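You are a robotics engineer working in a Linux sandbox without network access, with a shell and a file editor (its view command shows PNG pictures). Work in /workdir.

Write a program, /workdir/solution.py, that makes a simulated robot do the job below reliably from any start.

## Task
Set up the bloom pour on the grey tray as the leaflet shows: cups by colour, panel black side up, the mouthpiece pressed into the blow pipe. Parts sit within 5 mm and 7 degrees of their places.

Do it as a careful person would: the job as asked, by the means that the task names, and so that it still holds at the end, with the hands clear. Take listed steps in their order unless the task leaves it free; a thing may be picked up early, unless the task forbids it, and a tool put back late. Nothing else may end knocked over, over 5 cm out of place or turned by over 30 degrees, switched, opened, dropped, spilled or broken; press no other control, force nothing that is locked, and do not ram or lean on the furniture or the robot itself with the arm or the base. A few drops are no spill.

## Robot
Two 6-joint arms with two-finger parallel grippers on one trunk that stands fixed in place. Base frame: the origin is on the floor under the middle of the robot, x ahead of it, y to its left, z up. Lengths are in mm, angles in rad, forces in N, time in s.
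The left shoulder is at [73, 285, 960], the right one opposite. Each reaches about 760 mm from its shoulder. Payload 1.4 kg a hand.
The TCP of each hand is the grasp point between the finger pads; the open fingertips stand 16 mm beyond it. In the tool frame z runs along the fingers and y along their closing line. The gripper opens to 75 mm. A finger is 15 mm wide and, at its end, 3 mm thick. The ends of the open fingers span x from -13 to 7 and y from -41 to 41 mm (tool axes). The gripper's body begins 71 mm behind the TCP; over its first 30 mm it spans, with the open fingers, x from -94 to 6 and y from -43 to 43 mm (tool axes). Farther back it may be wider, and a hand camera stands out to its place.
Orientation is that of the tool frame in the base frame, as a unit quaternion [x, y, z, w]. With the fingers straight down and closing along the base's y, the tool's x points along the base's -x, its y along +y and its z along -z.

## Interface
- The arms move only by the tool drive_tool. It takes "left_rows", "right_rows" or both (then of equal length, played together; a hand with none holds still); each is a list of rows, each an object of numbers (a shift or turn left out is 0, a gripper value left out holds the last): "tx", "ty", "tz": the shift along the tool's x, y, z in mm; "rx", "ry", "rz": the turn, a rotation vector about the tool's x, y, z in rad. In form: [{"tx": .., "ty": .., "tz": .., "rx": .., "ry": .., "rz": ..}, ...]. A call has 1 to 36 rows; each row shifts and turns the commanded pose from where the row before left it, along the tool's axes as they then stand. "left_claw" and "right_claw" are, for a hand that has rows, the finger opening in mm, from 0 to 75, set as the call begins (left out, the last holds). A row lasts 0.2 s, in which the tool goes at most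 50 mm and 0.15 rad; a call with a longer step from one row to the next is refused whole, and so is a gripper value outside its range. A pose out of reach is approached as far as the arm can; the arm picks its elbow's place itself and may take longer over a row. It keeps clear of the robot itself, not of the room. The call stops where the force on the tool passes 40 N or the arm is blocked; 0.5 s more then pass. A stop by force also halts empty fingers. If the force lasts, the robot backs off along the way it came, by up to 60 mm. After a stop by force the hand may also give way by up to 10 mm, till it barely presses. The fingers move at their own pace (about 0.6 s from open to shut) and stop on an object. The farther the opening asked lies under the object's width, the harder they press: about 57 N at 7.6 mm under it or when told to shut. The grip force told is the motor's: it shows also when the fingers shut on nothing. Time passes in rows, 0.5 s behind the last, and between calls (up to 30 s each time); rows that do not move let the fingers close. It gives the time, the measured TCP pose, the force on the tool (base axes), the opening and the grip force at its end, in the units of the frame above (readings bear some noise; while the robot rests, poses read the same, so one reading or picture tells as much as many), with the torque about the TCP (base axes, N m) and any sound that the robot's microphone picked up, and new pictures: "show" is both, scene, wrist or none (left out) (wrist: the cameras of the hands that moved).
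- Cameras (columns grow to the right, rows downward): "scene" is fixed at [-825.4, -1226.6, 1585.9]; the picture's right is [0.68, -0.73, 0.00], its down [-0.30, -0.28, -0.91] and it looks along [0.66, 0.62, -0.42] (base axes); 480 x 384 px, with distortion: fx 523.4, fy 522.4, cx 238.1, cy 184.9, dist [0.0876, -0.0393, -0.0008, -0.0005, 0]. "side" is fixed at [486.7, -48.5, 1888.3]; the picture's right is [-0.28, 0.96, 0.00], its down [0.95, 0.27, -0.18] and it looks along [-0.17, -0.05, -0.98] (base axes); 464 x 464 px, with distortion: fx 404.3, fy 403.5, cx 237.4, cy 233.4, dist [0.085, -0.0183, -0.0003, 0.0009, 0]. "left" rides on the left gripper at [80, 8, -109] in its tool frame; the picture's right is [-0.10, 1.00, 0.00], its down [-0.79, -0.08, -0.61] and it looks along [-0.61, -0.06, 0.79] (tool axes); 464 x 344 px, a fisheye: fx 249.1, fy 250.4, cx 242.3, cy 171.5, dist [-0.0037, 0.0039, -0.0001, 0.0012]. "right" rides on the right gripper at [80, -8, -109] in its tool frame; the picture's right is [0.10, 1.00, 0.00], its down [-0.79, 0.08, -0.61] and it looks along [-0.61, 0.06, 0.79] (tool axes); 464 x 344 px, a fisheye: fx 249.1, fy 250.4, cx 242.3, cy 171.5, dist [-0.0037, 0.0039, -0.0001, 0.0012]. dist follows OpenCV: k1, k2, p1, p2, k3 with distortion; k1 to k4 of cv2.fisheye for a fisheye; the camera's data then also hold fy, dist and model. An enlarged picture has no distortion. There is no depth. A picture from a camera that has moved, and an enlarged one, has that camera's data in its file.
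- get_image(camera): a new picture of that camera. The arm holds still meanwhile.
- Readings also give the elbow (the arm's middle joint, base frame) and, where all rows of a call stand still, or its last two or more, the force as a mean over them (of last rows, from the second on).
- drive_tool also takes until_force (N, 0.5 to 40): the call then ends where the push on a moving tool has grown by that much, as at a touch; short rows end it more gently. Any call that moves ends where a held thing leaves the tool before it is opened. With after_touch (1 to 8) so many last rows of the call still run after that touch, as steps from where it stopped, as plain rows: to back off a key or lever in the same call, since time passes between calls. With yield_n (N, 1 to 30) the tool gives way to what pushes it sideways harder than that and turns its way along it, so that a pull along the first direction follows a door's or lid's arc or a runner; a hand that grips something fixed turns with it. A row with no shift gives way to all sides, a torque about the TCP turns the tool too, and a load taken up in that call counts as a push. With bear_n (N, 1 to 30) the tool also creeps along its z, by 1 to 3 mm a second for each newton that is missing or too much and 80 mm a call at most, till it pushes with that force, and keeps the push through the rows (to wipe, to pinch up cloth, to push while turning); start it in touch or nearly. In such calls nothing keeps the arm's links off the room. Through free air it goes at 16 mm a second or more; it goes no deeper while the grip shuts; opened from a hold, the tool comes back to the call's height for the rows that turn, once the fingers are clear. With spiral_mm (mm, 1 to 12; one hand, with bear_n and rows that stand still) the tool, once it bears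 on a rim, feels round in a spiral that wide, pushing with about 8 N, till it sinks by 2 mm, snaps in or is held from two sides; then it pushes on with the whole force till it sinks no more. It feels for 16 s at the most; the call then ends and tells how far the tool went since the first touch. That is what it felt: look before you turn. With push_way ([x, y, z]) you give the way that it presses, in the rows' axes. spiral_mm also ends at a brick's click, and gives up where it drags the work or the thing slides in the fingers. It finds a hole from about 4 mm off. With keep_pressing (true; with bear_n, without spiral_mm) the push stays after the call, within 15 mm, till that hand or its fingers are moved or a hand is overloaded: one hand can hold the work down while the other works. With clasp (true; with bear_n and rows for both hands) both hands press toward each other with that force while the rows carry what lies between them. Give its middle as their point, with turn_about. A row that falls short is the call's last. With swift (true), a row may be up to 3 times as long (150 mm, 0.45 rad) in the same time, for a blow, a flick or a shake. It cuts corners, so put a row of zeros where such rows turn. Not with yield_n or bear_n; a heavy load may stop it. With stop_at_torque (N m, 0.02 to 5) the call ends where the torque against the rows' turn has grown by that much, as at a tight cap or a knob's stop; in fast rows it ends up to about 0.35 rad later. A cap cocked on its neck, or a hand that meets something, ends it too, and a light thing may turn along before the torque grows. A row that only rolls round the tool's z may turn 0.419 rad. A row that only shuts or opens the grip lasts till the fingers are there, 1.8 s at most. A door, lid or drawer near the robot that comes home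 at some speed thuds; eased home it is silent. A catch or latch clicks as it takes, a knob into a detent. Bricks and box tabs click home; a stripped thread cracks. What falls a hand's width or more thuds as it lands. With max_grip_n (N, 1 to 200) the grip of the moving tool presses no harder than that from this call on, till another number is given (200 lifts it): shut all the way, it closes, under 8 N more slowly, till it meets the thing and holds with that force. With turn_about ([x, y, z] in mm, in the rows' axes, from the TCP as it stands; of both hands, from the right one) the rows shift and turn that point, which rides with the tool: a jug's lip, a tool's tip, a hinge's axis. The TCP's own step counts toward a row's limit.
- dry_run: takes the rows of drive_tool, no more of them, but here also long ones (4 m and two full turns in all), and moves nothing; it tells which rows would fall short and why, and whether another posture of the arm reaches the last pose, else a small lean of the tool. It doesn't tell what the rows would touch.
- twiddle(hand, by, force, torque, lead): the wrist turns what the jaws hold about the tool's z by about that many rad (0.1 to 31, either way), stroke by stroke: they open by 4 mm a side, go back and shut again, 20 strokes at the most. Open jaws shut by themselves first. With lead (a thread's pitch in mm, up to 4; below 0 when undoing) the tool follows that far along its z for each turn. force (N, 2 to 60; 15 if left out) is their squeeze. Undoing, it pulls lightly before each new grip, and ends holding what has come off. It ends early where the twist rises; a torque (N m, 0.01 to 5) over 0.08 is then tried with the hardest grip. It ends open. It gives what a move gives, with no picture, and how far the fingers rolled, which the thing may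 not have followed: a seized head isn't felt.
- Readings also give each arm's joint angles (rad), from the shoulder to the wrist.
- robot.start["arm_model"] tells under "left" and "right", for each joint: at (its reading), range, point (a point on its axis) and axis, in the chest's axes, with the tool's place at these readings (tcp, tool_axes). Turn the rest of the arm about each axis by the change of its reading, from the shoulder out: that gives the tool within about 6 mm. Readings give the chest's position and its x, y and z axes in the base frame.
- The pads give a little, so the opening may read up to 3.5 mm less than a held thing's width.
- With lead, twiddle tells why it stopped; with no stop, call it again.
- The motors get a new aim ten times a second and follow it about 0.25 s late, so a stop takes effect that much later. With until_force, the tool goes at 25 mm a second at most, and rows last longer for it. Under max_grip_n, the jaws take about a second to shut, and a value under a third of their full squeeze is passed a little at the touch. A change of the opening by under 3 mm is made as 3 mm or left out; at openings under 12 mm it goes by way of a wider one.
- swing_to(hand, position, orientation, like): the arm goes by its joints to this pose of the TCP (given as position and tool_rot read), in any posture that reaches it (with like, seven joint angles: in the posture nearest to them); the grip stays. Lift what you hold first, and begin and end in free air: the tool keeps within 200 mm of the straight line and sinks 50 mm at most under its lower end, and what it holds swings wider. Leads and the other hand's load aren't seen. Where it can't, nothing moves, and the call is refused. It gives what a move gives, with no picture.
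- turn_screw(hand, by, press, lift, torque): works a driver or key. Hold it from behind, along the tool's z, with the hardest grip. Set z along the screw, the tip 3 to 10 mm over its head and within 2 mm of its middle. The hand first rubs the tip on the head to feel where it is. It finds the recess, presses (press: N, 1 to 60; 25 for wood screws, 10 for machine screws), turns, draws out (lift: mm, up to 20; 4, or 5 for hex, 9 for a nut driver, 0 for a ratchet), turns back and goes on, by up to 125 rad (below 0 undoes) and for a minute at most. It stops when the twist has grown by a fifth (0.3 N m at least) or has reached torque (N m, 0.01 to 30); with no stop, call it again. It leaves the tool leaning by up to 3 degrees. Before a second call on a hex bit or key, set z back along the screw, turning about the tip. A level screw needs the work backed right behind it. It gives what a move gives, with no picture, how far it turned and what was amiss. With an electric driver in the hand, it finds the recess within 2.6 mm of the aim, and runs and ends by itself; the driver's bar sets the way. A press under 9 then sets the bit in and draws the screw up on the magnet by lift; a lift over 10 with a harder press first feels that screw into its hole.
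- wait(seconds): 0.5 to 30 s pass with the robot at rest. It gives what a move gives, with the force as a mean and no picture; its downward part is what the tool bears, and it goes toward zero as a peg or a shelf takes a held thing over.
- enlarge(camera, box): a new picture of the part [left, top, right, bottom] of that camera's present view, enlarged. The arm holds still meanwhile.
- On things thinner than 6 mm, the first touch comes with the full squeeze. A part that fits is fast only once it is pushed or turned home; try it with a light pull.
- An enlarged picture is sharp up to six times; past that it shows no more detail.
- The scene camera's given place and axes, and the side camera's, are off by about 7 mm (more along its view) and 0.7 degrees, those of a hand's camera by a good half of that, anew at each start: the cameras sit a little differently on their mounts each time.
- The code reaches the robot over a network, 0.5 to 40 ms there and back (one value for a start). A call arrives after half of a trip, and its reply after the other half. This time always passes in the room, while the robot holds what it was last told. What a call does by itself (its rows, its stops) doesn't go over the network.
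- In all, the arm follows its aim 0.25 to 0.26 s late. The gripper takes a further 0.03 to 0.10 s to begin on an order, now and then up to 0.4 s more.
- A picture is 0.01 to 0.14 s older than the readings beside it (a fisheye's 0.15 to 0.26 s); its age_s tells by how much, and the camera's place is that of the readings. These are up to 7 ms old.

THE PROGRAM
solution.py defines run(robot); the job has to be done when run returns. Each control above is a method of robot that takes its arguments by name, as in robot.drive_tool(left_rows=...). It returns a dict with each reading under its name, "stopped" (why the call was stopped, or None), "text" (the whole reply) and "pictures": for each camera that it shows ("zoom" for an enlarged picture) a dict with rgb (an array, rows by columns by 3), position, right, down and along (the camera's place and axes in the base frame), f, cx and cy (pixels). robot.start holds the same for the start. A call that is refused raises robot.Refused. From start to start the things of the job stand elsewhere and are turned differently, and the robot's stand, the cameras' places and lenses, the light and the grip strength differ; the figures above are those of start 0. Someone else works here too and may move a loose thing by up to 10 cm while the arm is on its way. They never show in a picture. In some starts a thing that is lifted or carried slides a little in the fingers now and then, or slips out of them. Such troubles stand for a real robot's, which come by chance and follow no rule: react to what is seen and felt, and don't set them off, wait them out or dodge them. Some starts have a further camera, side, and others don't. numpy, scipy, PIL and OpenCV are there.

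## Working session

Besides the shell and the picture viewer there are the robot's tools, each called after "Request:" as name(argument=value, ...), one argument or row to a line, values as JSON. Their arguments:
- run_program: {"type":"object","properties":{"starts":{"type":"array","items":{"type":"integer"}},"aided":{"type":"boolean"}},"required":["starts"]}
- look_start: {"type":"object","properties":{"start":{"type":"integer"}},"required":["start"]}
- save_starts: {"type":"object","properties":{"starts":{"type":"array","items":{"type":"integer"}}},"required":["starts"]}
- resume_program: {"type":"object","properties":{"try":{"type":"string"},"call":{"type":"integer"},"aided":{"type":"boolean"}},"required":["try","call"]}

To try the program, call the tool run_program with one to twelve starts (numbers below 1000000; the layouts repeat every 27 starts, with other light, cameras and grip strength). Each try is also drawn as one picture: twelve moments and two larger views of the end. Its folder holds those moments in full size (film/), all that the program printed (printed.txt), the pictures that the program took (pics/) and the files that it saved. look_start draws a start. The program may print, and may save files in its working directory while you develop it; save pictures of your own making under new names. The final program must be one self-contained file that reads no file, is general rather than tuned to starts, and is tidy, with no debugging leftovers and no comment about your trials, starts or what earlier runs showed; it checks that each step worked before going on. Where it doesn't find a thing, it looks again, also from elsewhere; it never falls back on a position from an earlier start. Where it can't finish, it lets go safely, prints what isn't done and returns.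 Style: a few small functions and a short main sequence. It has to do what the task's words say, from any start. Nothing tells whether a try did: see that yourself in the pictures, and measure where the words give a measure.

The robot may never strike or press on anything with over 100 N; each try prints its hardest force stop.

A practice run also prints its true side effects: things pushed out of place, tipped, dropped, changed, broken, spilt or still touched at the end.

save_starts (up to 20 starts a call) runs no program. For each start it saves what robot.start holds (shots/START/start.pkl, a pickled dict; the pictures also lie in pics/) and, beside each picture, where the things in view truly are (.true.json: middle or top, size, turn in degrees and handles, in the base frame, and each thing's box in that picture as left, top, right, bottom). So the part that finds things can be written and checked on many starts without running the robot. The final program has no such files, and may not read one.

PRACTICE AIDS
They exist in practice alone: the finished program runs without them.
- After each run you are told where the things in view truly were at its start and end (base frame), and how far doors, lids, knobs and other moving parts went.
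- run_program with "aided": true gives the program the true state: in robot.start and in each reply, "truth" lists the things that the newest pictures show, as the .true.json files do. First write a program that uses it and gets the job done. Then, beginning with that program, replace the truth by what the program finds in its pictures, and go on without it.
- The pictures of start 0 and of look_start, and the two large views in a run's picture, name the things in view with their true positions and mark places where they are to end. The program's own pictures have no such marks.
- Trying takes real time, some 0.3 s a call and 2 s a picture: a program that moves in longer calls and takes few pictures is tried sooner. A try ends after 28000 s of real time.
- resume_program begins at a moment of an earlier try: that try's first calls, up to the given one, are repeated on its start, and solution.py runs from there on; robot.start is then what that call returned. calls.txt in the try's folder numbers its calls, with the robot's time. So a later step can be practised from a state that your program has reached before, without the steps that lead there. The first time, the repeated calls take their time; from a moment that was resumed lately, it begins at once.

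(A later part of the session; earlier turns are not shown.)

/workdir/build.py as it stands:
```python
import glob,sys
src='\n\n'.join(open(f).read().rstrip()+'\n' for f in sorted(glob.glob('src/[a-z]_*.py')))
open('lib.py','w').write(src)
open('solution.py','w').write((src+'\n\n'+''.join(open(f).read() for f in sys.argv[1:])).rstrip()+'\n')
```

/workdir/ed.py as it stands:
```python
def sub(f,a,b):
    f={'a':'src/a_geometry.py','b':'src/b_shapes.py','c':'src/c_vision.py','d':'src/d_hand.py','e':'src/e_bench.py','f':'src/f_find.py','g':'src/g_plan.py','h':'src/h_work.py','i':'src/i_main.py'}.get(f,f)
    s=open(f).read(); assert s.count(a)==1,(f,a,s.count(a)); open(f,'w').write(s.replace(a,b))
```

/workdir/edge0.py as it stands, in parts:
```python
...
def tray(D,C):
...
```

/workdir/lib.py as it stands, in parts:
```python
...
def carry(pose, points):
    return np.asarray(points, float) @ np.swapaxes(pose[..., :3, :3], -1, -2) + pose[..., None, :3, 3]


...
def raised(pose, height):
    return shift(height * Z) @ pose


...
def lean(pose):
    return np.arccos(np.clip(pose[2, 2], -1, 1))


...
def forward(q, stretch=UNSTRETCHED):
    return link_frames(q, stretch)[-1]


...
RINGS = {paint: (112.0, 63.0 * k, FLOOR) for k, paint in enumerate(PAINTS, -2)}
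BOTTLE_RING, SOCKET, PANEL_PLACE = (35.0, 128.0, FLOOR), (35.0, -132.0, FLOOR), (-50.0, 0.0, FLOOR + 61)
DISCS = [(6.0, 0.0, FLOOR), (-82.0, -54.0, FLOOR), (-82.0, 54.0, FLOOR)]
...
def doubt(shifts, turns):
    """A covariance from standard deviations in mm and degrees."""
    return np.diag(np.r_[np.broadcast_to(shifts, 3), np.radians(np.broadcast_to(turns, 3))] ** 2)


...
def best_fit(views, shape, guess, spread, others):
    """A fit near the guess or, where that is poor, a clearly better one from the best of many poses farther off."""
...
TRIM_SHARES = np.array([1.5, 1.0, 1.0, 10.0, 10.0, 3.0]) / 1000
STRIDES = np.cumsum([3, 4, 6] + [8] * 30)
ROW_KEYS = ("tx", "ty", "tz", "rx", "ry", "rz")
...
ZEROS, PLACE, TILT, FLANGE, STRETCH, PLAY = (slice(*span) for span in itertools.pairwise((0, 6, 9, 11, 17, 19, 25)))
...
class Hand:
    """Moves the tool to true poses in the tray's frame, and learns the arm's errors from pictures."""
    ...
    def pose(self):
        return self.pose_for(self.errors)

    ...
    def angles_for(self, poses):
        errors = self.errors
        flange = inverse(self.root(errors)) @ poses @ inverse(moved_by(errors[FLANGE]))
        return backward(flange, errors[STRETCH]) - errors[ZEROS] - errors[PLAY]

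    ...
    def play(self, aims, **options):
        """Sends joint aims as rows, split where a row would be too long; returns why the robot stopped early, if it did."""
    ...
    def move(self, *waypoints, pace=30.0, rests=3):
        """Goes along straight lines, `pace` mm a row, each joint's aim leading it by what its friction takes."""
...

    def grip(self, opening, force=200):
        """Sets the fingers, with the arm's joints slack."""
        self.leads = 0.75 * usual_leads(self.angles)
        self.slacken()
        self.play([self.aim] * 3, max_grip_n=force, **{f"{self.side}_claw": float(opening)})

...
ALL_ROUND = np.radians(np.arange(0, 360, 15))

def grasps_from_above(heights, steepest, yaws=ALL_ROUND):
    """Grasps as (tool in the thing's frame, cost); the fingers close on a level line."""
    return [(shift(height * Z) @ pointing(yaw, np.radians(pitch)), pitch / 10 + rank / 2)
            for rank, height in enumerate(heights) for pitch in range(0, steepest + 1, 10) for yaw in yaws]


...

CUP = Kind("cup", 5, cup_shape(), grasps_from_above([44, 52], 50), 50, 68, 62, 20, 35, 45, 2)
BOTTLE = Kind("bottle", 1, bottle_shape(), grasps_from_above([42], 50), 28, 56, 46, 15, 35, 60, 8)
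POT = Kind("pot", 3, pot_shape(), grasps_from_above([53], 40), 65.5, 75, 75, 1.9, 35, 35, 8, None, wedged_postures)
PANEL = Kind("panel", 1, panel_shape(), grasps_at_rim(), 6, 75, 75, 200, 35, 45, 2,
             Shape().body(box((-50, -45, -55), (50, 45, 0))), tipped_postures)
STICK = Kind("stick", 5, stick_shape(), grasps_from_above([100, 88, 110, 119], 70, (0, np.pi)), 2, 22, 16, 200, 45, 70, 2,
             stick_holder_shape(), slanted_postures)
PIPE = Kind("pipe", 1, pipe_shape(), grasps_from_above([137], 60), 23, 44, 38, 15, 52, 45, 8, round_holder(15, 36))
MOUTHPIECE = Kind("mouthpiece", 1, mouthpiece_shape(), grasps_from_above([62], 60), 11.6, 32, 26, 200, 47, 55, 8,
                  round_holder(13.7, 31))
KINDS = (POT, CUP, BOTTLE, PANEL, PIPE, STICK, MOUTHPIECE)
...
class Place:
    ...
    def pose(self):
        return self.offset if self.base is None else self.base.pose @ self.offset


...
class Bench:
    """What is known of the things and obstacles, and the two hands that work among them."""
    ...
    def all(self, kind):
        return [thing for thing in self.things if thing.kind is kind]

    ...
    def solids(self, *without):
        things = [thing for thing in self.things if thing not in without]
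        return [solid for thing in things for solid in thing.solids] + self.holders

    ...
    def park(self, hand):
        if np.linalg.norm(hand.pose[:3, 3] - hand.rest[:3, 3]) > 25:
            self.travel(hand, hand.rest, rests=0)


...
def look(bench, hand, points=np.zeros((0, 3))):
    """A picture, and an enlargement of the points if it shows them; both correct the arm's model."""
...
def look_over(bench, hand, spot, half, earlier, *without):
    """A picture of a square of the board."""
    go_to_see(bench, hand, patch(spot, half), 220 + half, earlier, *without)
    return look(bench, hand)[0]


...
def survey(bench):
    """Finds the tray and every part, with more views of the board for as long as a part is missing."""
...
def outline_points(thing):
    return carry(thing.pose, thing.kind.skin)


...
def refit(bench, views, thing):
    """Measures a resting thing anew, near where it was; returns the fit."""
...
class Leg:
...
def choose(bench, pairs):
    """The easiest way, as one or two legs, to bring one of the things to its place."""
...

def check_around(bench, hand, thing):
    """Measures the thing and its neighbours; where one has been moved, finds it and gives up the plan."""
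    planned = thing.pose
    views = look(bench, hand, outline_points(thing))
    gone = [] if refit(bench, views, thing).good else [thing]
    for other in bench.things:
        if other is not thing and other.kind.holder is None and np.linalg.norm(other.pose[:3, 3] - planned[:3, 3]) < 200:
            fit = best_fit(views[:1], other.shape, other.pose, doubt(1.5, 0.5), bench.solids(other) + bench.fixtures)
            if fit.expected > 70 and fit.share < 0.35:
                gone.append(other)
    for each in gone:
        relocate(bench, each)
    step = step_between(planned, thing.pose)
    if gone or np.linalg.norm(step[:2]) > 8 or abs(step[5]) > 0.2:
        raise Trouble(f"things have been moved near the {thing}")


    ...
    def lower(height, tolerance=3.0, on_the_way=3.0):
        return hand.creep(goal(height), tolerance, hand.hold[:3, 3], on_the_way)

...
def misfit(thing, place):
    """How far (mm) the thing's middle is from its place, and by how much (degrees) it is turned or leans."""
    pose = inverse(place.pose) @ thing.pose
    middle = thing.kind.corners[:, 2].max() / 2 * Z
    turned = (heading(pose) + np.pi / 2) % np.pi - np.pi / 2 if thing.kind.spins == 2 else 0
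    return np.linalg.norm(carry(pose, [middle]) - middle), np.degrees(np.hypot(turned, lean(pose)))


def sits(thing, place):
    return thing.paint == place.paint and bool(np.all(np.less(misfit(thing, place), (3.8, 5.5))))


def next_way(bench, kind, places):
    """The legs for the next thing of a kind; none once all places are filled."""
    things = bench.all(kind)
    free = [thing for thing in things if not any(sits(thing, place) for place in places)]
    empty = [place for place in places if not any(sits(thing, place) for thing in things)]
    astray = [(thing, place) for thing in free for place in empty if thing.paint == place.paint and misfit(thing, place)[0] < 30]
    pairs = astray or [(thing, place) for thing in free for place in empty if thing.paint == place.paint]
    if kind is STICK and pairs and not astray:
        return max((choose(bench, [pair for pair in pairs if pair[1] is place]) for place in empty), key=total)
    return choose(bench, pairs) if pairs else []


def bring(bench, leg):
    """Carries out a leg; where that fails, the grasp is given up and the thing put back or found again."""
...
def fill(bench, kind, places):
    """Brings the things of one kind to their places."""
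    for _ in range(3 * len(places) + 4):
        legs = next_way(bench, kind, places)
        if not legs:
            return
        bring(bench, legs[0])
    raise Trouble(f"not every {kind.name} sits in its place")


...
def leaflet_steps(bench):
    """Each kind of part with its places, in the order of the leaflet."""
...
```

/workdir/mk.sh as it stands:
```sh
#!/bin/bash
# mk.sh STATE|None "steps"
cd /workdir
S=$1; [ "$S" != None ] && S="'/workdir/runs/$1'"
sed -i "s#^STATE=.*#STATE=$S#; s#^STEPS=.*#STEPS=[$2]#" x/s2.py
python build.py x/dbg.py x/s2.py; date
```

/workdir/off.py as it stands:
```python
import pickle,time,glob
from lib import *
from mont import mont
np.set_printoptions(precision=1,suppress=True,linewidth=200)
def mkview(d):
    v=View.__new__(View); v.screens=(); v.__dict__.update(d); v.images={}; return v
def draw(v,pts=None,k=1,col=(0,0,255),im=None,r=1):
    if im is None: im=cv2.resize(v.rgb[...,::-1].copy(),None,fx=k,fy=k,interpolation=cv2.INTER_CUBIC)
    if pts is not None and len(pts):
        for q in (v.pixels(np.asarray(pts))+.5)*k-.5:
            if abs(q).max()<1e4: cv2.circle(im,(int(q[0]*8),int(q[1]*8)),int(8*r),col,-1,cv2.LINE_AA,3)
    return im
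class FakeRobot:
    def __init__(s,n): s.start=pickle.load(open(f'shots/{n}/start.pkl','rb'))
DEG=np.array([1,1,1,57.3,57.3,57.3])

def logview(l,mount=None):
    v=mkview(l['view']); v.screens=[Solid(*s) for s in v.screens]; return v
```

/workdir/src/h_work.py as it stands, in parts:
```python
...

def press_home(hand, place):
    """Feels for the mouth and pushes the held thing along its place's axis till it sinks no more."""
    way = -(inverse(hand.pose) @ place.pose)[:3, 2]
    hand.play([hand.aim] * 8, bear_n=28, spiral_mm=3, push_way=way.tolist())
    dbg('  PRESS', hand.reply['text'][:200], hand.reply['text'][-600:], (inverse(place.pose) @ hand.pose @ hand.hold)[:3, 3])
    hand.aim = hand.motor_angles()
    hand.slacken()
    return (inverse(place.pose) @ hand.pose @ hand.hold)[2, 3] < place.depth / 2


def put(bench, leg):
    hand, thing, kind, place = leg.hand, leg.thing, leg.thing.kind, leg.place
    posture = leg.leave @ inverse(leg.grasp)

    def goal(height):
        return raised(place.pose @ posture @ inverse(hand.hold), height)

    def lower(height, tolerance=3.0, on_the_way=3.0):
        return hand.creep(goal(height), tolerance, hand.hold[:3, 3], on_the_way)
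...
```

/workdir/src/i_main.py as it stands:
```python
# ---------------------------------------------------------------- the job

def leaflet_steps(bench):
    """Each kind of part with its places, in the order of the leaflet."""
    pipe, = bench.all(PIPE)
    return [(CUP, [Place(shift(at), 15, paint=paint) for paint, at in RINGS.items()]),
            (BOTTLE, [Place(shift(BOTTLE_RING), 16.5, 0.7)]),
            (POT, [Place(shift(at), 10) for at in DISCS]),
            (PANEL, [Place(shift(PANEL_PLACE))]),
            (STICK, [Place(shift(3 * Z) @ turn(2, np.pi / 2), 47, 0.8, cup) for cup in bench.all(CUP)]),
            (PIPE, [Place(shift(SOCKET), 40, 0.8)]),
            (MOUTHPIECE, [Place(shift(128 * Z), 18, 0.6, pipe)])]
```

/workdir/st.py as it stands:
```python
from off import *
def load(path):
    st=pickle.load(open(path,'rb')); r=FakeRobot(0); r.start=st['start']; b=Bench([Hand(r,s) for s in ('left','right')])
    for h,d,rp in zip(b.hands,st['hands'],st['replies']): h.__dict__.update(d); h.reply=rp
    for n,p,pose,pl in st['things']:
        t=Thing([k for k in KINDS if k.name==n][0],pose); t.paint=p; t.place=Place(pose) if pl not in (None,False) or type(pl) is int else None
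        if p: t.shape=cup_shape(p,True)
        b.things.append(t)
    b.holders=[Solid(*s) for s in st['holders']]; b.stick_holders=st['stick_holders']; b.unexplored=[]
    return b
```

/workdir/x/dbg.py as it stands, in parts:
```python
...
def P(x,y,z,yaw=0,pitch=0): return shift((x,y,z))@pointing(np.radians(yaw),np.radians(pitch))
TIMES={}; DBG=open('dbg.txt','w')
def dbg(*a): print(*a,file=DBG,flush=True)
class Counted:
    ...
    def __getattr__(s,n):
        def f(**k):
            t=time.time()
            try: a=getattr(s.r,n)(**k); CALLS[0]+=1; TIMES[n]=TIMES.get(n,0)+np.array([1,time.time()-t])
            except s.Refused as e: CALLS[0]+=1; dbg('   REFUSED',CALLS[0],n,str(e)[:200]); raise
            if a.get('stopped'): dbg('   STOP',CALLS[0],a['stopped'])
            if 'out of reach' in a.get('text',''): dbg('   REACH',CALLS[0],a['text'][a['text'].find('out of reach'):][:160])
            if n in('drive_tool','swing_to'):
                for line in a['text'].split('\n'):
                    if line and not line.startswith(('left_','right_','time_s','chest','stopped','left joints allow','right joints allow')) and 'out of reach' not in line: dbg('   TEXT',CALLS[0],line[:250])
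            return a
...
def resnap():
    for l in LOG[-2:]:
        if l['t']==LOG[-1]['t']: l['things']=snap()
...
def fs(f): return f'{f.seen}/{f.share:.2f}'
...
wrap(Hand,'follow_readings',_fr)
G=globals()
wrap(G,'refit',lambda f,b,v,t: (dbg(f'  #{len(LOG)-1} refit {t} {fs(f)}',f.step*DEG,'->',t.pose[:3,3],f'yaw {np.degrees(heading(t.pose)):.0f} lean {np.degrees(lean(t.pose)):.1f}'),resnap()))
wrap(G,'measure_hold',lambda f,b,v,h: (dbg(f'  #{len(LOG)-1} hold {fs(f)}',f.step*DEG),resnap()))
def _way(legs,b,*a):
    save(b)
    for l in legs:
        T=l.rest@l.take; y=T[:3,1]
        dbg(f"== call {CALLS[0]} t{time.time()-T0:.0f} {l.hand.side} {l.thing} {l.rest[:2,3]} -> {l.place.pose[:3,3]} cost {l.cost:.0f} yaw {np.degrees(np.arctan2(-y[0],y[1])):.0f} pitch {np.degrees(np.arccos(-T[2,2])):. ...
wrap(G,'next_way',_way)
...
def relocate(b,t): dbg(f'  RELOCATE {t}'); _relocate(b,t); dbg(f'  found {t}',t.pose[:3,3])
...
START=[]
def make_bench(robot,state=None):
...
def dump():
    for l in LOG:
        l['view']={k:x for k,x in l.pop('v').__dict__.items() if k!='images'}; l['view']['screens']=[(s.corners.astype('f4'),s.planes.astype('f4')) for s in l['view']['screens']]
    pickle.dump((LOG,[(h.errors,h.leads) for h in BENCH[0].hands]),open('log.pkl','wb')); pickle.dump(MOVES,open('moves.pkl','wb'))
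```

```bash
cd /workdir && python - <<'E'
from ed import sub
import re
s=open('src/h_work.py').read()
a=s.index('def press_home'); b=s.index('def put(')
s=s[:a]+s[b:]
open('src/h_work.py','w').write(s)
sub('d','''    def grip(self, opening''','''    def press_home(self):
        """Pushes down harder and harder till something snaps; tells whether it did.

        Each joint is given just its share of the force, since any push to the side would slide the tray.
        """
        start, trim, force, snapped_at = self.pose, 0, 0, np.inf
        while force < min(FIRMEST_PUSH, snapped_at + 4) and np.linalg.norm((self.pose - start)[:2, 3]) < 6:
            force += 2
            wanted = self.angles_for(raised(start, (self.pose - start)[2, 3]))
            trim += 0.6 * (wanted - self.angles)
            levers = (forward(wanted + 1e-5 * np.eye(6)) - forward(wanted))[:, 2, 3] / 1e-5
            aim = wanted + trim - force * levers / STIFFNESS
            stopped = self.play([(self.aim + aim) / 2, aim, aim])
            if "snap" in self.reply["text"]:
                snapped_at = force
            if stopped:
                break
        self.play([*np.linspace(self.aim, self.angles_for(raised(self.pose, 0.25 * force)), 6)[1:]])
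        return snapped_at < np.inf

    def grip(self, opening''')
sub('d','''STRIDES =''','''STIFFNESS, FIRMEST_PUSH = np.array([80, 80, 80, 10, 10, 10]) * 1000, 30
STRIDES =''')
sub('e','''def grasps_from_above(heights, steepest, yaws=ALL_ROUND):''','''def grasps_from_above(heights, least, most, yaws=ALL_ROUND):''')
sub('e','''pitch / 10 + rank / 2)
            for rank, height in enumerate(heights) for pitch in range(0, steepest + 1, 10) for yaw in yaws]''','''abs(pitch) / 10 + rank / 2)
            for rank, height in enumerate(heights) for pitch in range(least, most + 1, 10) for yaw in yaws]''')
sub('e','[44, 52], 50)','[44, 52], -20, 50)')
sub('e','[42], 50)','[42], -20, 50)')
sub('e','[53], 40)','[53], -10, 40)')
sub('e','119], 70,','119], 0, 70,')
sub('e','[137], 60)','[137], 0, 60)')
sub('e','[62], 60)','[62], 0, 60)')
E
python build.py; cat t1.py; python t1.py; cat pl.py
```

```text
from st import *
b=load('runs/028_start0/state85.pkl')
for h in b.hands: print(h.side,np.degrees(h.errors[ZEROS]),h.errors[PLACE],h.errors[FLANGE]*DEG)
black=[t for t in b.things if t.paint=='black'][0]; black.put(shift(RINGS['black']))
h=b.hands[1]
for t in b.all(CUP):
    if t.paint in('black','purple'): continue
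    tools=t.pose@CUP.tools; ang=h.angles_for(tools); ob=b.obstacles(h,t)
    s=b.slack(h,tools,68,ob); jr=70*joint_room(ang); gr=h.guard_room(ang,68)
    S=taking(b,t); print(t,t.pose[:3,3],[np.isfinite(S[x].costs).sum() for x in b.hands])
    for k in np.argsort(-s)[:4]:
        T=tools[k]; y=T[:3,1]; print('  ',round(s[k],1),'joint',round(jr[k]),'guard',round(gr[k]),'yaw',round(np.degrees(np.arctan2(-y[0],y[1]))),'pitch',round(np.degrees(np.arccos(-T[2,2]))),'up',[round(float(b.slack(h,P[None],68,ob)[0])) for P in (raised(T,17),raised(T,35),T@shift(-22*Z),T@shift(-45*Z))],[round(float(h.guard_room(h.angles_for(P[None]),68)[0])) for P in (raised(T,35),T@shift(-45*Z))])
left [ 0.   0.1  0.  -0.6  1.   1.4] [47.1 73.3 -5.8] [-0.3  1.  -1.2 -0.   0.3  0. ]
right [ 0.5  0.6  1.1  1.9  1.9 -2.4] [62.8 77.3 -1.9] [-1.7  0.5 -1.6 -0.  -0.  -0.1]
yellow cup [-125.  -225.1   -0.7] [np.int64(4), np.int64(23)]
   13.5 joint 52 guard 22 yaw 16 pitch 20 up [14, 15, 16, 16] [22, 37]
   13.3 joint 52 guard 16 yaw 31 pitch 20 up [11, 8, 15, 16] [13, 26]
   12.8 joint 52 guard 25 yaw 16 pitch 20 up [14, 15, 16, 16] [22, 37]
   12.3 joint 42 guard 25 yaw 16 pitch 10 up [14, 14, 16, 16] [14, 22]
white cup [-121.8 -400.9   -0.8] [np.int64(0), np.int64(17)]
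   13.8 joint 37 guard 14 yaw -16 pitch 0 up [16, 16, 16, 16] [17, 17]
   13.7 joint 36 guard 14 yaw -1 pitch 0 up [16, 16, 16, 16] [26, 26]
   13.6 joint 34 guard 14 yaw 14 pitch 0 up [16, 16, 16, 16] [22, 23]
   11.1 joint 49 guard 13 yaw -31 pitch 10 up [12, 12, 15, 13] [13, 19]
pink cup [-125.  -304.9   -0.7] [np.int64(0), np.int64(7)]
   12.9 joint 37 guard 17 yaw -15 pitch 10 up [7, 0, 8, 7] [0, 7]
   11.6 joint 48 guard 31 yaw 0 pitch 20 up [16, 16, 16, 16] [21, 36]
   11.2 joint 37 guard 18 yaw -15 pitch 10 up [12, 1, 12, 7] [1, 7]
   11.1 joint 37 guard 16 yaw 0 pitch 10 up [6, -1, 7, 7] [-1, 7]
from lay import *
import sys
def desc(p):
    T=p.rest@p.take; pitch=np.degrees(np.arccos(-T[2,2])); y=T[:3,1] if p.thing.kind is not PANEL else np.cross(Z,T[:3,2])
    E=p.place.pose@p.leave; g=p.choice[1]
    return f"{p.hand.side[0]}{p.thing.paint[:2] if p.thing.paint else ''}[{p.starts[p.hand].costs[g]:.0f}+{p.ends[p.hand].costs[g]:.0f} y{np.degrees(np.arctan2(-y[0],y[1])):.0f} p{pitch:.0f}"+(f"/{np.degrees(np.arccos(-E[2,2])):.0f}" if p.thing.kind is PANEL else f" h{p.grasp[2,3]:.0f}{'s' if lean(p.leave@inverse(p.grasp))>.01 else ''}" if p.thing.kind is STICK else '')+"]"
def sim(b,p):
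    h,t=p.hand,p.thing; k=t.kind; s=''
    try: b.route(h,h.pose,t.pose@p.come@shift(-k.back*Z),k.opening)
    except Trouble: s+='!ROUTE1'
    t.put(upright(p.place.pose@p.leave@inverse(p.grasp)) if k is not PANEL else p.place.pose); t.place=p.place
    try: b.route(h,p.place.pose@p.go@shift(-k.back*Z),h.pose,k.release)
    except Trouble: s+='!ROUTE3'
    return s
def job(n,off=None,only=None):
    b=fake(n,off); t0=time.time(); print(n,off or OFFS[n]); b.stick_holders=[t.pose for t in b.all(STICK)]
    def steps():
        yield CUP,[Place(shift(RINGS[p]),15,paint=p) for p in PAINTS]
        yield BOTTLE,[Place(shift(BOTTLE_RING),17)]
        yield POT,[Place(shift(d),10) for d in DISCS]
        yield PANEL,[Place(shift(PANEL_PLACE))]
        yield STICK,[Place(shift(RINGS[p])@shift(2*Z)@turn(2,np.pi/2),48) for p in PAINTS]
        yield PIPE,[Place(shift(SOCKET),40)]
        yield MOUTHPIECE,[Place(shift(SOCKET)@shift(128*Z),18)]
    for kind,places in steps():
        s=[]; todo=list(places)
        if only and kind.name not in only:
            for p in places:
                t=[t for t in b.all(kind) if t.place is None and t.paint==p.paint][0]; t.put(p.pose); t.place=p
            continue
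        while todo:
            free=[t for t in b.all(kind) if t.place is None]
            try:
                if kind is STICK:
                    ways=[]
                    for p in todo:
                        try: ways.append(choose(b,[(t,p) for t in free]))
                        except Trouble: pass
                    if not ways: raise Trouble
                    way=max(ways,key=total)
                else: way=choose(b,[(t,p) for t in free for p in todo if t.paint==p.paint])
            except Trouble: s.append(f'NONE{[places.index(p) for p in todo]}'); break
            todo.remove(way[-1].place)
            s.append((f'{way[0].thing.pose[1,3]:.0f}>{places.index(way[-1].place)}:' if len(places)>1 and kind is not CUP else '')+'>'.join(desc(p)+sim(b,p) for i,p in enumerate(way)))
        print('  ',kind.name,' '.join(s))
    print('  t',round(time.time()-t0))
if __name__=='__main__':
    for a in sys.argv[2:]:
        a=[int(x) for x in a.split(',')]; job(a[0],tuple(a[1:]) or None,None if sys.argv[1]=='all' else sys.argv[1])
```

```bash
cd /workdir && python - <<'E'
from ed import sub
sub('h','''        if lower(max(0, place.depth - 6), 2 * place.tolerance, 1.5 * place.tolerance) and lower(-1):
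            break
''','''        entered = lower(max(0, place.depth - 6), 2 * place.tolerance, 1.5 * place.tolerance)
        if entered and (lower(5) and hand.press_home() if place.snaps else lower(-1)):
            break
''')
sub('e','''    paint: str = None

''','''    paint: str = None
    snaps: bool = False

''')
sub('i','18, 0.6, pipe)','18, 0.6, pipe, snaps=True)')
sub('d','''"""Pushes down harder and harder till something snaps; tells whether it did.''','''"""Pushes down harder and harder; tells whether something snapped home or has had the firmest push.''')
sub('d','return snapped_at < np.inf','return snapped_at < np.inf or force == FIRMEST_PUSH')
E
python build.py; cat > t3.py <<'E'
from st import *
import cProfile,pstats
b=load('runs/040_start9/state733.pkl')
p=cProfile.Profile(); p.enable(); w=next_way(b,*leaflet_steps(b)[4]); p.disable()
pstats.Stats(p).sort_stats('cumtime').print_stats(14)
E
python t3.py | cut -c1-130 | tail -22
```

```text
         1950995 function calls (1936122 primitive calls) in 5.478 seconds

   Ordered by: cumulative time
   List reduced from 281 to 14 due to restriction <14>

   ncalls  tottime  percall  cumtime  percall filename:lineno(function)
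        1    0.000    0.000    5.477    5.477 /workdir/lib.py:1667(next_way)
  14676/1    0.004    0.000    5.474    5.474 {built-in method builtins.max}
        6    0.000    0.000    5.474    0.912 /workdir/lib.py:1675(<genexpr>)
        5    0.000    0.000    5.474    1.095 /workdir/lib.py:1521(choose)
      726    0.935    0.001    4.905    0.007 /workdir/lib.py:1071(slack)
      100    0.083    0.001    4.629    0.046 /workdir/lib.py:1442(stances)
       25    0.002    0.000    3.907    0.156 /workdir/lib.py:1465(leaving)
    63890    1.714    0.000    1.714    0.000 {method 'reduce' of 'numpy.ufunc' objects}
      606    0.115    0.000    1.643    0.003 /workdir/lib.py:697(guard_room)
     1317    0.121    0.000    1.106    0.001 /workdir/lib.py:410(arm_balls)
        5    0.000    0.000    0.841    0.168 {built-in method builtins.all}
       10    0.000    0.000    0.841    0.084 /workdir/lib.py:1535(<genexpr>)
        5    0.000    0.000    0.841    0.168 /workdir/lib.py:1491(has_route)
        5    0.011    0.002    0.840    0.168 /workdir/lib.py:1107(route)
```

```bash
cd /workdir && python - <<'E'
from ed import sub
sub('b','FLOOR + 61','FLOOR + 60')
sub('h','''def check_around(bench, hand, thing):
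    """Measures the thing and its neighbours; where one has been moved, finds it and gives up the plan."""
    planned = thing.pose
    views = look(bench, hand, outline_points(thing))
    gone = [] if refit(bench, views, thing).good else [thing]
    for other in bench.things:
        if other is not thing and other.kind.holder is None and np.linalg.norm(other.pose[:3, 3] - planned[:3, 3]) < 200:
            fit = best_fit(views[:1], other.shape, other.pose, doubt(1.5, 0.5), bench.solids(other) + bench.fixtures)
            if fit.expected > 70 and fit.share < 0.35:
                gone.append(other)
    for each in gone:
''','''def is_gone(bench, views, thing):
    fit = best_fit(views, thing.shape, thing.pose, doubt(1.5, 0.5), bench.solids(thing) + bench.fixtures)
    return fit.expected > 70 and fit.share < 0.35


def check_around(bench, hand, thing):
    """Measures the thing and its neighbours; where one has been moved, finds it and gives up the plan."""
    planned = thing.pose
    views = look(bench, hand, outline_points(thing))
    near = [other for other in bench.things if np.linalg.norm(other.pose[:3, 3] - planned[:3, 3]) < 200]
    gone = [] if refit(bench, views, thing).good else [thing]
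    gone += [other for other in near if other is not thing and other.kind.holder is None and is_gone(bench, views[:1], other)]
    for each in gone:
''')
open('src/i_main.py','a').write('''

def inspect(bench):
    """Looks over the tray from both sides, and finds anew what is not where it was put."""
    views = []
    for hand in bench.hands:
        views += [look_over(bench, hand, (x, 50 * hand.sign), 90, views) for x in (-50, 80)]
        bench.park(hand)
    refit(bench, views, *bench.all(PANEL))
    for thing in [thing for thing in bench.things if is_gone(bench, views, thing)]:
        relocate(bench, thing)


def not_done(bench):
    """The kinds of parts that do not yet fill their places."""
    if bench.unexplored and not bench.all(PIPE):
        return KINDS
    return [kind for kind, places in leaflet_steps(bench) if empty(bench, kind, places)]


def give_up(bench):
    """Sets down what a hand still holds, as far as that goes, and takes both hands away."""
    for hand in bench.hands:
        with contextlib.suppress(Trouble, Lost, hand.robot.Refused):
            if hand.held:
                hand.move(raised(hand.pose, -outline_points(hand.held)[:, 2].min()), pace=4)
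                hand.held = None
                hand.grip(75)
            bench.park(hand)


def run(robot):
    bench = Bench([Hand(robot, side) for side in ("left", "right")])
    try:
        for hand in reversed(bench.hands):
            hand.move(hand.rest, rests=0)
        survey(bench)
        for _ in range(3):
            for kind, places in leaflet_steps(bench):
                fill(bench, kind, places)
            inspect(bench)
            if not not_done(bench):
                print("The bloom pour is set up.")
                return
    except (Trouble, Lost, robot.Refused) as trouble:
        print("Giving up:", trouble)
        give_up(bench)
    print("Not done:", ", ".join(kind.name for kind in not_done(bench)))
''')
sub('h','''def next_way(bench, kind, places):
    """The legs for the next thing of a kind; none once all places are filled."""
    things = bench.all(kind)
    free = [thing for thing in things if not any(sits(thing, place) for place in places)]
    empty = [place for place in places if not any(sits(thing, place) for thing in things)]
    astray = [(thing, place) for thing in free for place in empty if thing.paint == place.paint and misfit(thing, place)[0] < 30]
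    pairs = astray or [(thing, place) for thing in free for place in empty if thing.paint == place.paint]
    if kind is STICK and pairs and not astray:
        return max((choose(bench, [pair for pair in pairs if pair[1] is place]) for place in empty), key=total)
    return choose(bench, pairs) if pairs else []
''','''def empty(bench, kind, places):
    return [place for place in places if not any(sits(thing, place) for thing in bench.all(kind))]


def next_way(bench, kind, places):
    """The legs for the next thing of a kind: one that has just missed its place, or else the easiest.

    Sticks go to the hardest place first, since each one hems in its neighbours.
    """
    free = [thing for thing in bench.all(kind) if not any(sits(thing, place) for place in places)]
    pairs = [(thing, place) for thing in free for place in empty(bench, kind, places) if thing.paint == place.paint]
    astray = [pair for pair in pairs if misfit(*pair)[0] < 30]
    if kind is STICK and not astray:
        return max((choose(bench, [(thing, place) for thing in free]) for place in empty(bench, kind, places)), key=total)
    return choose(bench, astray or pairs)
''')
sub('h','''        legs = next_way(bench, kind, places)
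        if not legs:
            return
        bring(bench, legs[0])
''','''        if not empty(bench, kind, places):
            return
        bring(bench, next_way(bench, kind, places)[0])
''')
sub('x/dbg.py','''            if a.get('stopped')''','''            if 'truth' in a and n in('get_image','enlarge'): TRUTH[:]=a['truth']
            if a.get('stopped')''')
sub('x/dbg.py','''TIMES={}; DBG''','''TRUTH=[]; TIMES={}; DBG''')
sub('x/dbg.py','''G=globals()
''','''G=globals()
def terr(t):
    h=BENCH[0].hands[1]; d=np.round((np.array([47.7,73.1])-h.errors[PLACE][:2])/50)*50; o=np.r_[d+(342.3,-3.1),729]
    mid={'cup':25,'bottle':42,'pot':30,'panel':3,'stick':65,'pipe':73}.get(t.kind.name)
    c=[x for x in TRUTH if t.kind.name in x['name'] and (not t.paint or t.paint in x['name'])]
    if not c or mid is None: return ''
    p=carry(t.pose,[mid*Z])[0]+o; x=min(c,key=lambda x:np.linalg.norm(p-x['centre'])); return 'ERR'+str(p-x['centre'])
''')
sub('x/dbg.py','''lean {np.degrees(lean(t.pose)):.1f}'),resnap()''','''lean {np.degrees(lean(t.pose)):.1f}',terr(t)),resnap()''')
sub('x/dbg.py','''hold {fs(f)}',f.step*DEG),''','''hold {fs(f)}',f.step*DEG,terr(h.held)),''')
E
cat > x/s2.py <<'E'
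STATE=None
STEPS=[]
_run=run
def run(robot):
    try:
        if not STATE: START.append(robot.start); _run(Counted(robot))
        else:
            bench=make_bench(robot,STATE)
            for k in STEPS: fill(bench,*leaflet_steps(bench)[k])
            if 6 in STEPS: inspect(bench); print(not_done(bench))
    except Exception: traceback.print_exc(limit=-3)
    finally: dump(); print('real',round(time.time()-T0),'cpu',round(time.process_time()))
E
./mk.sh None ""; python -c "import solution"; rm -f dbg.txt
```

```text
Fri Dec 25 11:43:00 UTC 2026
```

Request:
run_program(
  starts=[0,4,7,2],
  aided=true,
)

```text
start 0: the program ran to its end; ended at 978 s after 848 calls; force stops 0; side effects: none; picture: runs/044_start0/film.png
truly, at the start (base frame, mm): stand pot middle [472.0, 236.0, 759.0], turned -101.0 degrees; stand pot middle [442.0, 362.0, 759.0], turned 180.0 degrees; primed oval panel middle [267.0, 302.0, 787.0], turned -90.0 degrees; mixing stick middle [483.0, -195.0, 794.0], turned 0.0 degrees; lidded black paint cup middle [292.0, -308.0, 754.0], turned -90.0 degrees; lidded white paint cup middle [220.0, -404.0, 754.0], turned -76.0 degrees; stand pot middle [387.0, -300.0, 759.0], turned -80.0 degrees; lidded pink paint cup middle [217.0, -308.0, 754.0], turned -90.0 degrees; mixing stick middle [483.0, -318.0, 794.0], turned 0.0 degrees; mixing stick middle [483.0, -236.0, 794.0], turned 0.0 degrees; lidded yellow paint cup middle [217.0, -228.0, 754.0], turned -90.0 degrees; mixing stick middle [483.0, -359.0, 794.0], turned 0.0 degrees; lidded purple paint cup middle [292.0, -228.0, 754.0], turned -90.0 degrees; activator bottle middle [326.0, -403.0, 771.0], turned -24.0 degrees; short blow pipe middle [377.0,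 -395.0, 802.0], turned 180.0 degrees; mixing stick middle [483.0, -277.0, 794.0], turned 0.0 degrees
truly, at the end (base frame, mm): stand pot middle [260.0, -57.0, 764.0], turned -52.0 degrees; stand pot middle [259.0, 52.0, 764.0], turned 135.0 degrees; primed oval panel middle [267.0, 302.0, 787.0], turned -90.0 degrees; mixing stick middle [484.0, -195.0, 794.0], turned 0.0 degrees; lidded black paint cup middle [455.0, 122.0, 759.0], turned -91.0 degrees; lidded white paint cup middle [453.0, 60.0, 759.0], turned -90.0 degrees; stand pot middle [349.0, -3.0, 764.0], turned -126.0 degrees; lidded pink paint cup middle [454.0, -66.0, 759.0], turned 90.0 degrees; mixing stick middle [484.0, -318.0, 794.0], turned 0.0 degrees; mixing stick middle [484.0, -236.0, 794.0], turned 0.0 degrees; lidded yellow paint cup middle [455.0, -129.0, 759.0], turned -90.0 degrees; mixing stick middle [484.0, -359.0, 794.0], turned 0.0 degrees; lidded purple paint cup middle [454.0, -3.0, 759.0], turned -90.0 degrees; activator bottle middle [378.0, 124.0, 776.0], turned 18.0 degrees; short blow pipe middle [377.0, -395.0, 802.0], turned 180.0 degrees; mixing stick middle [484.0, -277.0, 794.0], turned 0.0 degrees
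the white cup was not lifted
the black cup was not lifted
the right arm finds no free way
the white cup was not lifted
Giving up: no way to bring the panel to its place
Not done: panel, stick, pipe, mouthpiece
real 1666 cpu 132

start 4: the program ran to its end; ended at 1049 s after 869 calls; force stops 0; side effects: none; picture: runs/044_start4/film.png
truly, at the start (base frame, mm): stand pot middle [542.0, 387.0, 759.0], turned -130.0 degrees; stand pot middle [542.0, 512.0, 759.0], turned 180.0 degrees; primed oval panel middle [367.0, 452.0, 787.0], turned -90.0 degrees; mixing stick middle [583.0, -45.0, 794.0], turned 0.0 degrees; lidded black paint cup middle [392.0, -158.0, 754.0], turned -90.0 degrees; lidded white paint cup middle [295.0, -242.0, 754.0], turned 81.0 degrees; stand pot middle [487.0, -150.0, 759.0], turned -80.0 degrees; lidded pink paint cup middle [317.0, -158.0, 754.0], turned -90.0 degrees; mixing stick middle [583.0, -168.0, 794.0], turned 0.0 degrees; mixing stick middle [583.0, -86.0, 794.0], turned 0.0 degrees; lidded yellow paint cup middle [317.0, -78.0, 754.0], turned -90.0 degrees; mixing stick middle [583.0, -209.0, 794.0], turned 0.0 degrees; lidded purple paint cup middle [392.0, -78.0, 754.0], turned -90.0 degrees; activator bottle middle [521.0, -65.0, 771.0], turned 91.0 degrees; short blow pipe middle [477.0, -245.0, 802.0], turned 180.0 degrees; mixing stick middle [583.0, -127.0, 794.0], turned 0.0 degrees
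truly, at the end (base frame, mm): stand pot middle [449.0, 147.0, 764.0], turned -81.0 degrees; stand pot middle [362.0, 200.0, 764.0], turned 90.0 degrees; primed oval panel middle [393.0, 145.0, 797.0], turned -90.0 degrees; mixing stick middle [584.0, -45.0, 794.0], turned 0.0 degrees; lidded black paint cup middle [553.0, 272.0, 759.0], turned -90.0 degrees; lidded white paint cup middle [555.0, 210.0, 759.0], turned -91.0 degrees; stand pot middle [359.0, 94.0, 764.0], turned 105.0 degrees; lidded pink paint cup middle [555.0, 83.0, 759.0], turned -90.0 degrees; mixing stick middle [584.0, -168.0, 794.0], turned 0.0 degrees; mixing stick middle [584.0, -86.0, 794.0], turned 0.0 degrees; lidded yellow paint cup middle [555.0, 20.0, 759.0], turned -90.0 degrees; mixing stick middle [584.0, -209.0, 794.0], turned 0.0 degrees; lidded purple paint cup middle [553.0, 146.0, 759.0], turned -90.0 degrees; activator bottle middle [477.0, 275.0, 776.0], turned 125.0 degrees; short blow pipe middle [477.0, -245.0, 802.0], turned 180.0 degrees; mixing stick middle [584.0, -127.0, 794.0], turned 0.0 degrees
things have been moved near the black cup
the panel was not lifted
the right arm finds no free way
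things have been moved near the panel
Giving up: no way to bring the stick to its place
Not done: stick, pipe, mouthpiece
real 1799 cpu 113

start 7: the program ran to its end; ended at 1271 s after 1146 calls; force stops 0; side effects: none; picture: runs/044_start7/film.png
truly, at the start (base frame, mm): stand pot middle [492.0, 287.0, 759.0], turned -130.0 degrees; stand pot middle [492.0, 412.0, 759.0], turned 180.0 degrees; primed oval panel middle [317.0, 352.0, 787.0], turned -90.0 degrees; mixing stick middle [533.0, -145.0, 794.0], turned 0.0 degrees; lidded black paint cup middle [342.0, -258.0, 754.0], turned -90.0 degrees; lidded white paint cup middle [241.0, -326.0, 754.0], turned 93.0 degrees; stand pot middle [437.0, -250.0, 759.0], turned -80.0 degrees; lidded pink paint cup middle [267.0, -258.0, 754.0], turned -90.0 degrees; mixing stick middle [533.0, -268.0, 794.0], turned 0.0 degrees; mixing stick middle [533.0, -186.0, 794.0], turned 0.0 degrees; lidded yellow paint cup middle [267.0, -178.0, 754.0], turned -90.0 degrees; mixing stick middle [533.0, -309.0, 794.0], turned 0.0 degrees; lidded purple paint cup middle [342.0, -178.0, 754.0], turned -90.0 degrees; activator bottle middle [330.0, -358.0, 771.0], turned 100.0 degrees; short blow pipe middle [427.0, -345.0, 802.0], turned 180.0 degrees; mixing stick middle [533.0, -227.0, 794.0], turned 0.0 degrees
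truly, at the end (base frame, mm): stand pot middle [399.0, 47.0, 764.0], turned 141.0 degrees; stand pot middle [311.0, -6.0, 764.0], turned 135.0 degrees; primed oval panel middle [346.0, 47.0, 797.0], turned -88.0 degrees; mixing stick middle [504.0, 171.0, 803.0], turned -90.0 degrees; lidded black paint cup middle [504.0, 174.0, 759.0], turned -90.0 degrees; lidded white paint cup middle [505.0, 110.0, 759.0], turned 94.0 degrees; stand pot middle [311.0, 100.0, 764.0], turned 144.0 degrees; lidded pink paint cup middle [503.0, -15.0, 759.0], turned 90.0 degrees; mixing stick middle [534.0, -269.0, 794.0], turned 0.0 degrees; mixing stick middle [534.0, -185.0, 794.0], turned 0.0 degrees; lidded yellow paint cup middle [505.0, -79.0, 759.0], turned -90.0 degrees; mixing stick middle [534.0, -309.0, 794.0], turned 0.0 degrees; lidded purple paint cup middle [504.0, 46.0, 759.0], turned -87.0 degrees; activator bottle middle [427.0, 175.0, 776.0], turned -135.0 degrees; short blow pipe middle [427.0, -345.0, 802.0], turned 180.0 degrees; mixing stick middle [528.0, -229.0, 768.0], turned 91.0 degrees
the yellow cup was not lifted
the purple cup was not lifted
the right arm finds no free way
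the stick does not go into its place
Giving up: the stick does not go into its place
Not done: stick, pipe, mouthpiece
real 2065 cpu 118

start 2: the program ran to its end; ended at 763 s after 594 calls; force stops 0; side effects: bs pot1 broken; picture: runs/044_start2/film.png
truly, at the start (base frame, mm): stand pot middle [442.0, 287.0, 759.0], turned -130.0 degrees; stand pot middle [442.0, 412.0, 759.0], turned 180.0 degrees; primed oval panel middle [267.0, 352.0, 787.0], turned -90.0 degrees; mixing stick middle [483.0, -145.0, 794.0], turned 0.0 degrees; lidded black paint cup middle [292.0, -258.0, 754.0], turned -90.0 degrees; lidded white paint cup middle [217.0, -338.0, 754.0], turned -90.0 degrees; stand pot middle [387.0, -250.0, 759.0], turned -80.0 degrees; lidded pink paint cup middle [195.0, -246.0, 754.0], turned -167.0 degrees; mixing stick middle [483.0, -268.0, 794.0], turned 0.0 degrees; mixing stick middle [483.0, -186.0, 794.0], turned 0.0 degrees; lidded yellow paint cup middle [217.0, -178.0, 754.0], turned -90.0 degrees; mixing stick middle [483.0, -309.0, 794.0], turned 0.0 degrees; lidded purple paint cup middle [292.0, -178.0, 754.0], turned -90.0 degrees; activator bottle middle [322.0, -367.0, 771.0], turned -68.0 degrees; short blow pipe middle [377.0, -345.0, 802.0], turned 180.0 degrees; mixing stick middle [483.0, -227.0, 794.0], turned 0.0 degrees
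truly, at the end (base frame, mm): stand pot middle [444.0, 287.0, 759.0], turned -130.0 degrees; stand pot middle [442.0, 412.0, 759.0], turned 180.0 degrees; primed oval panel middle [267.0, 352.0, 787.0], turned -90.0 degrees; mixing stick middle [483.0, -145.0, 794.0], turned 0.0 degrees; lidded black paint cup middle [454.0, 172.0, 759.0], turned -91.0 degrees; lidded white paint cup middle [453.0, 110.0, 759.0], turned -90.0 degrees; stand pot middle [387.0, -250.0, 759.0], turned -80.0 degrees; lidded pink paint cup middle [453.0, -16.0, 759.0], turned 90.0 degrees; mixing stick middle [483.0, -268.0, 794.0], turned 0.0 degrees; mixing stick middle [483.0, -186.0, 794.0], turned 0.0 degrees; lidded yellow paint cup middle [453.0, -79.0, 759.0], turned -90.0 degrees; mixing stick middle [483.0, -309.0, 794.0], turned 0.0 degrees; lidded purple paint cup middle [453.0, 46.0, 759.0], turned -90.0 degrees; activator bottle middle [378.0, 175.0, 776.0], turned -74.0 degrees; short blow pipe middle [377.0, -345.0, 802.0], turned 180.0 degrees; mixing stick middle [483.0, -227.0, 794.0], turned 0.0 degrees
the pink cup was not lifted
the pink cup was not lifted
the pot was not lifted
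Giving up: the pot was not found again
Not done: pot, panel, stick, pipe, mouthpiece
real 1282 cpu 143
```

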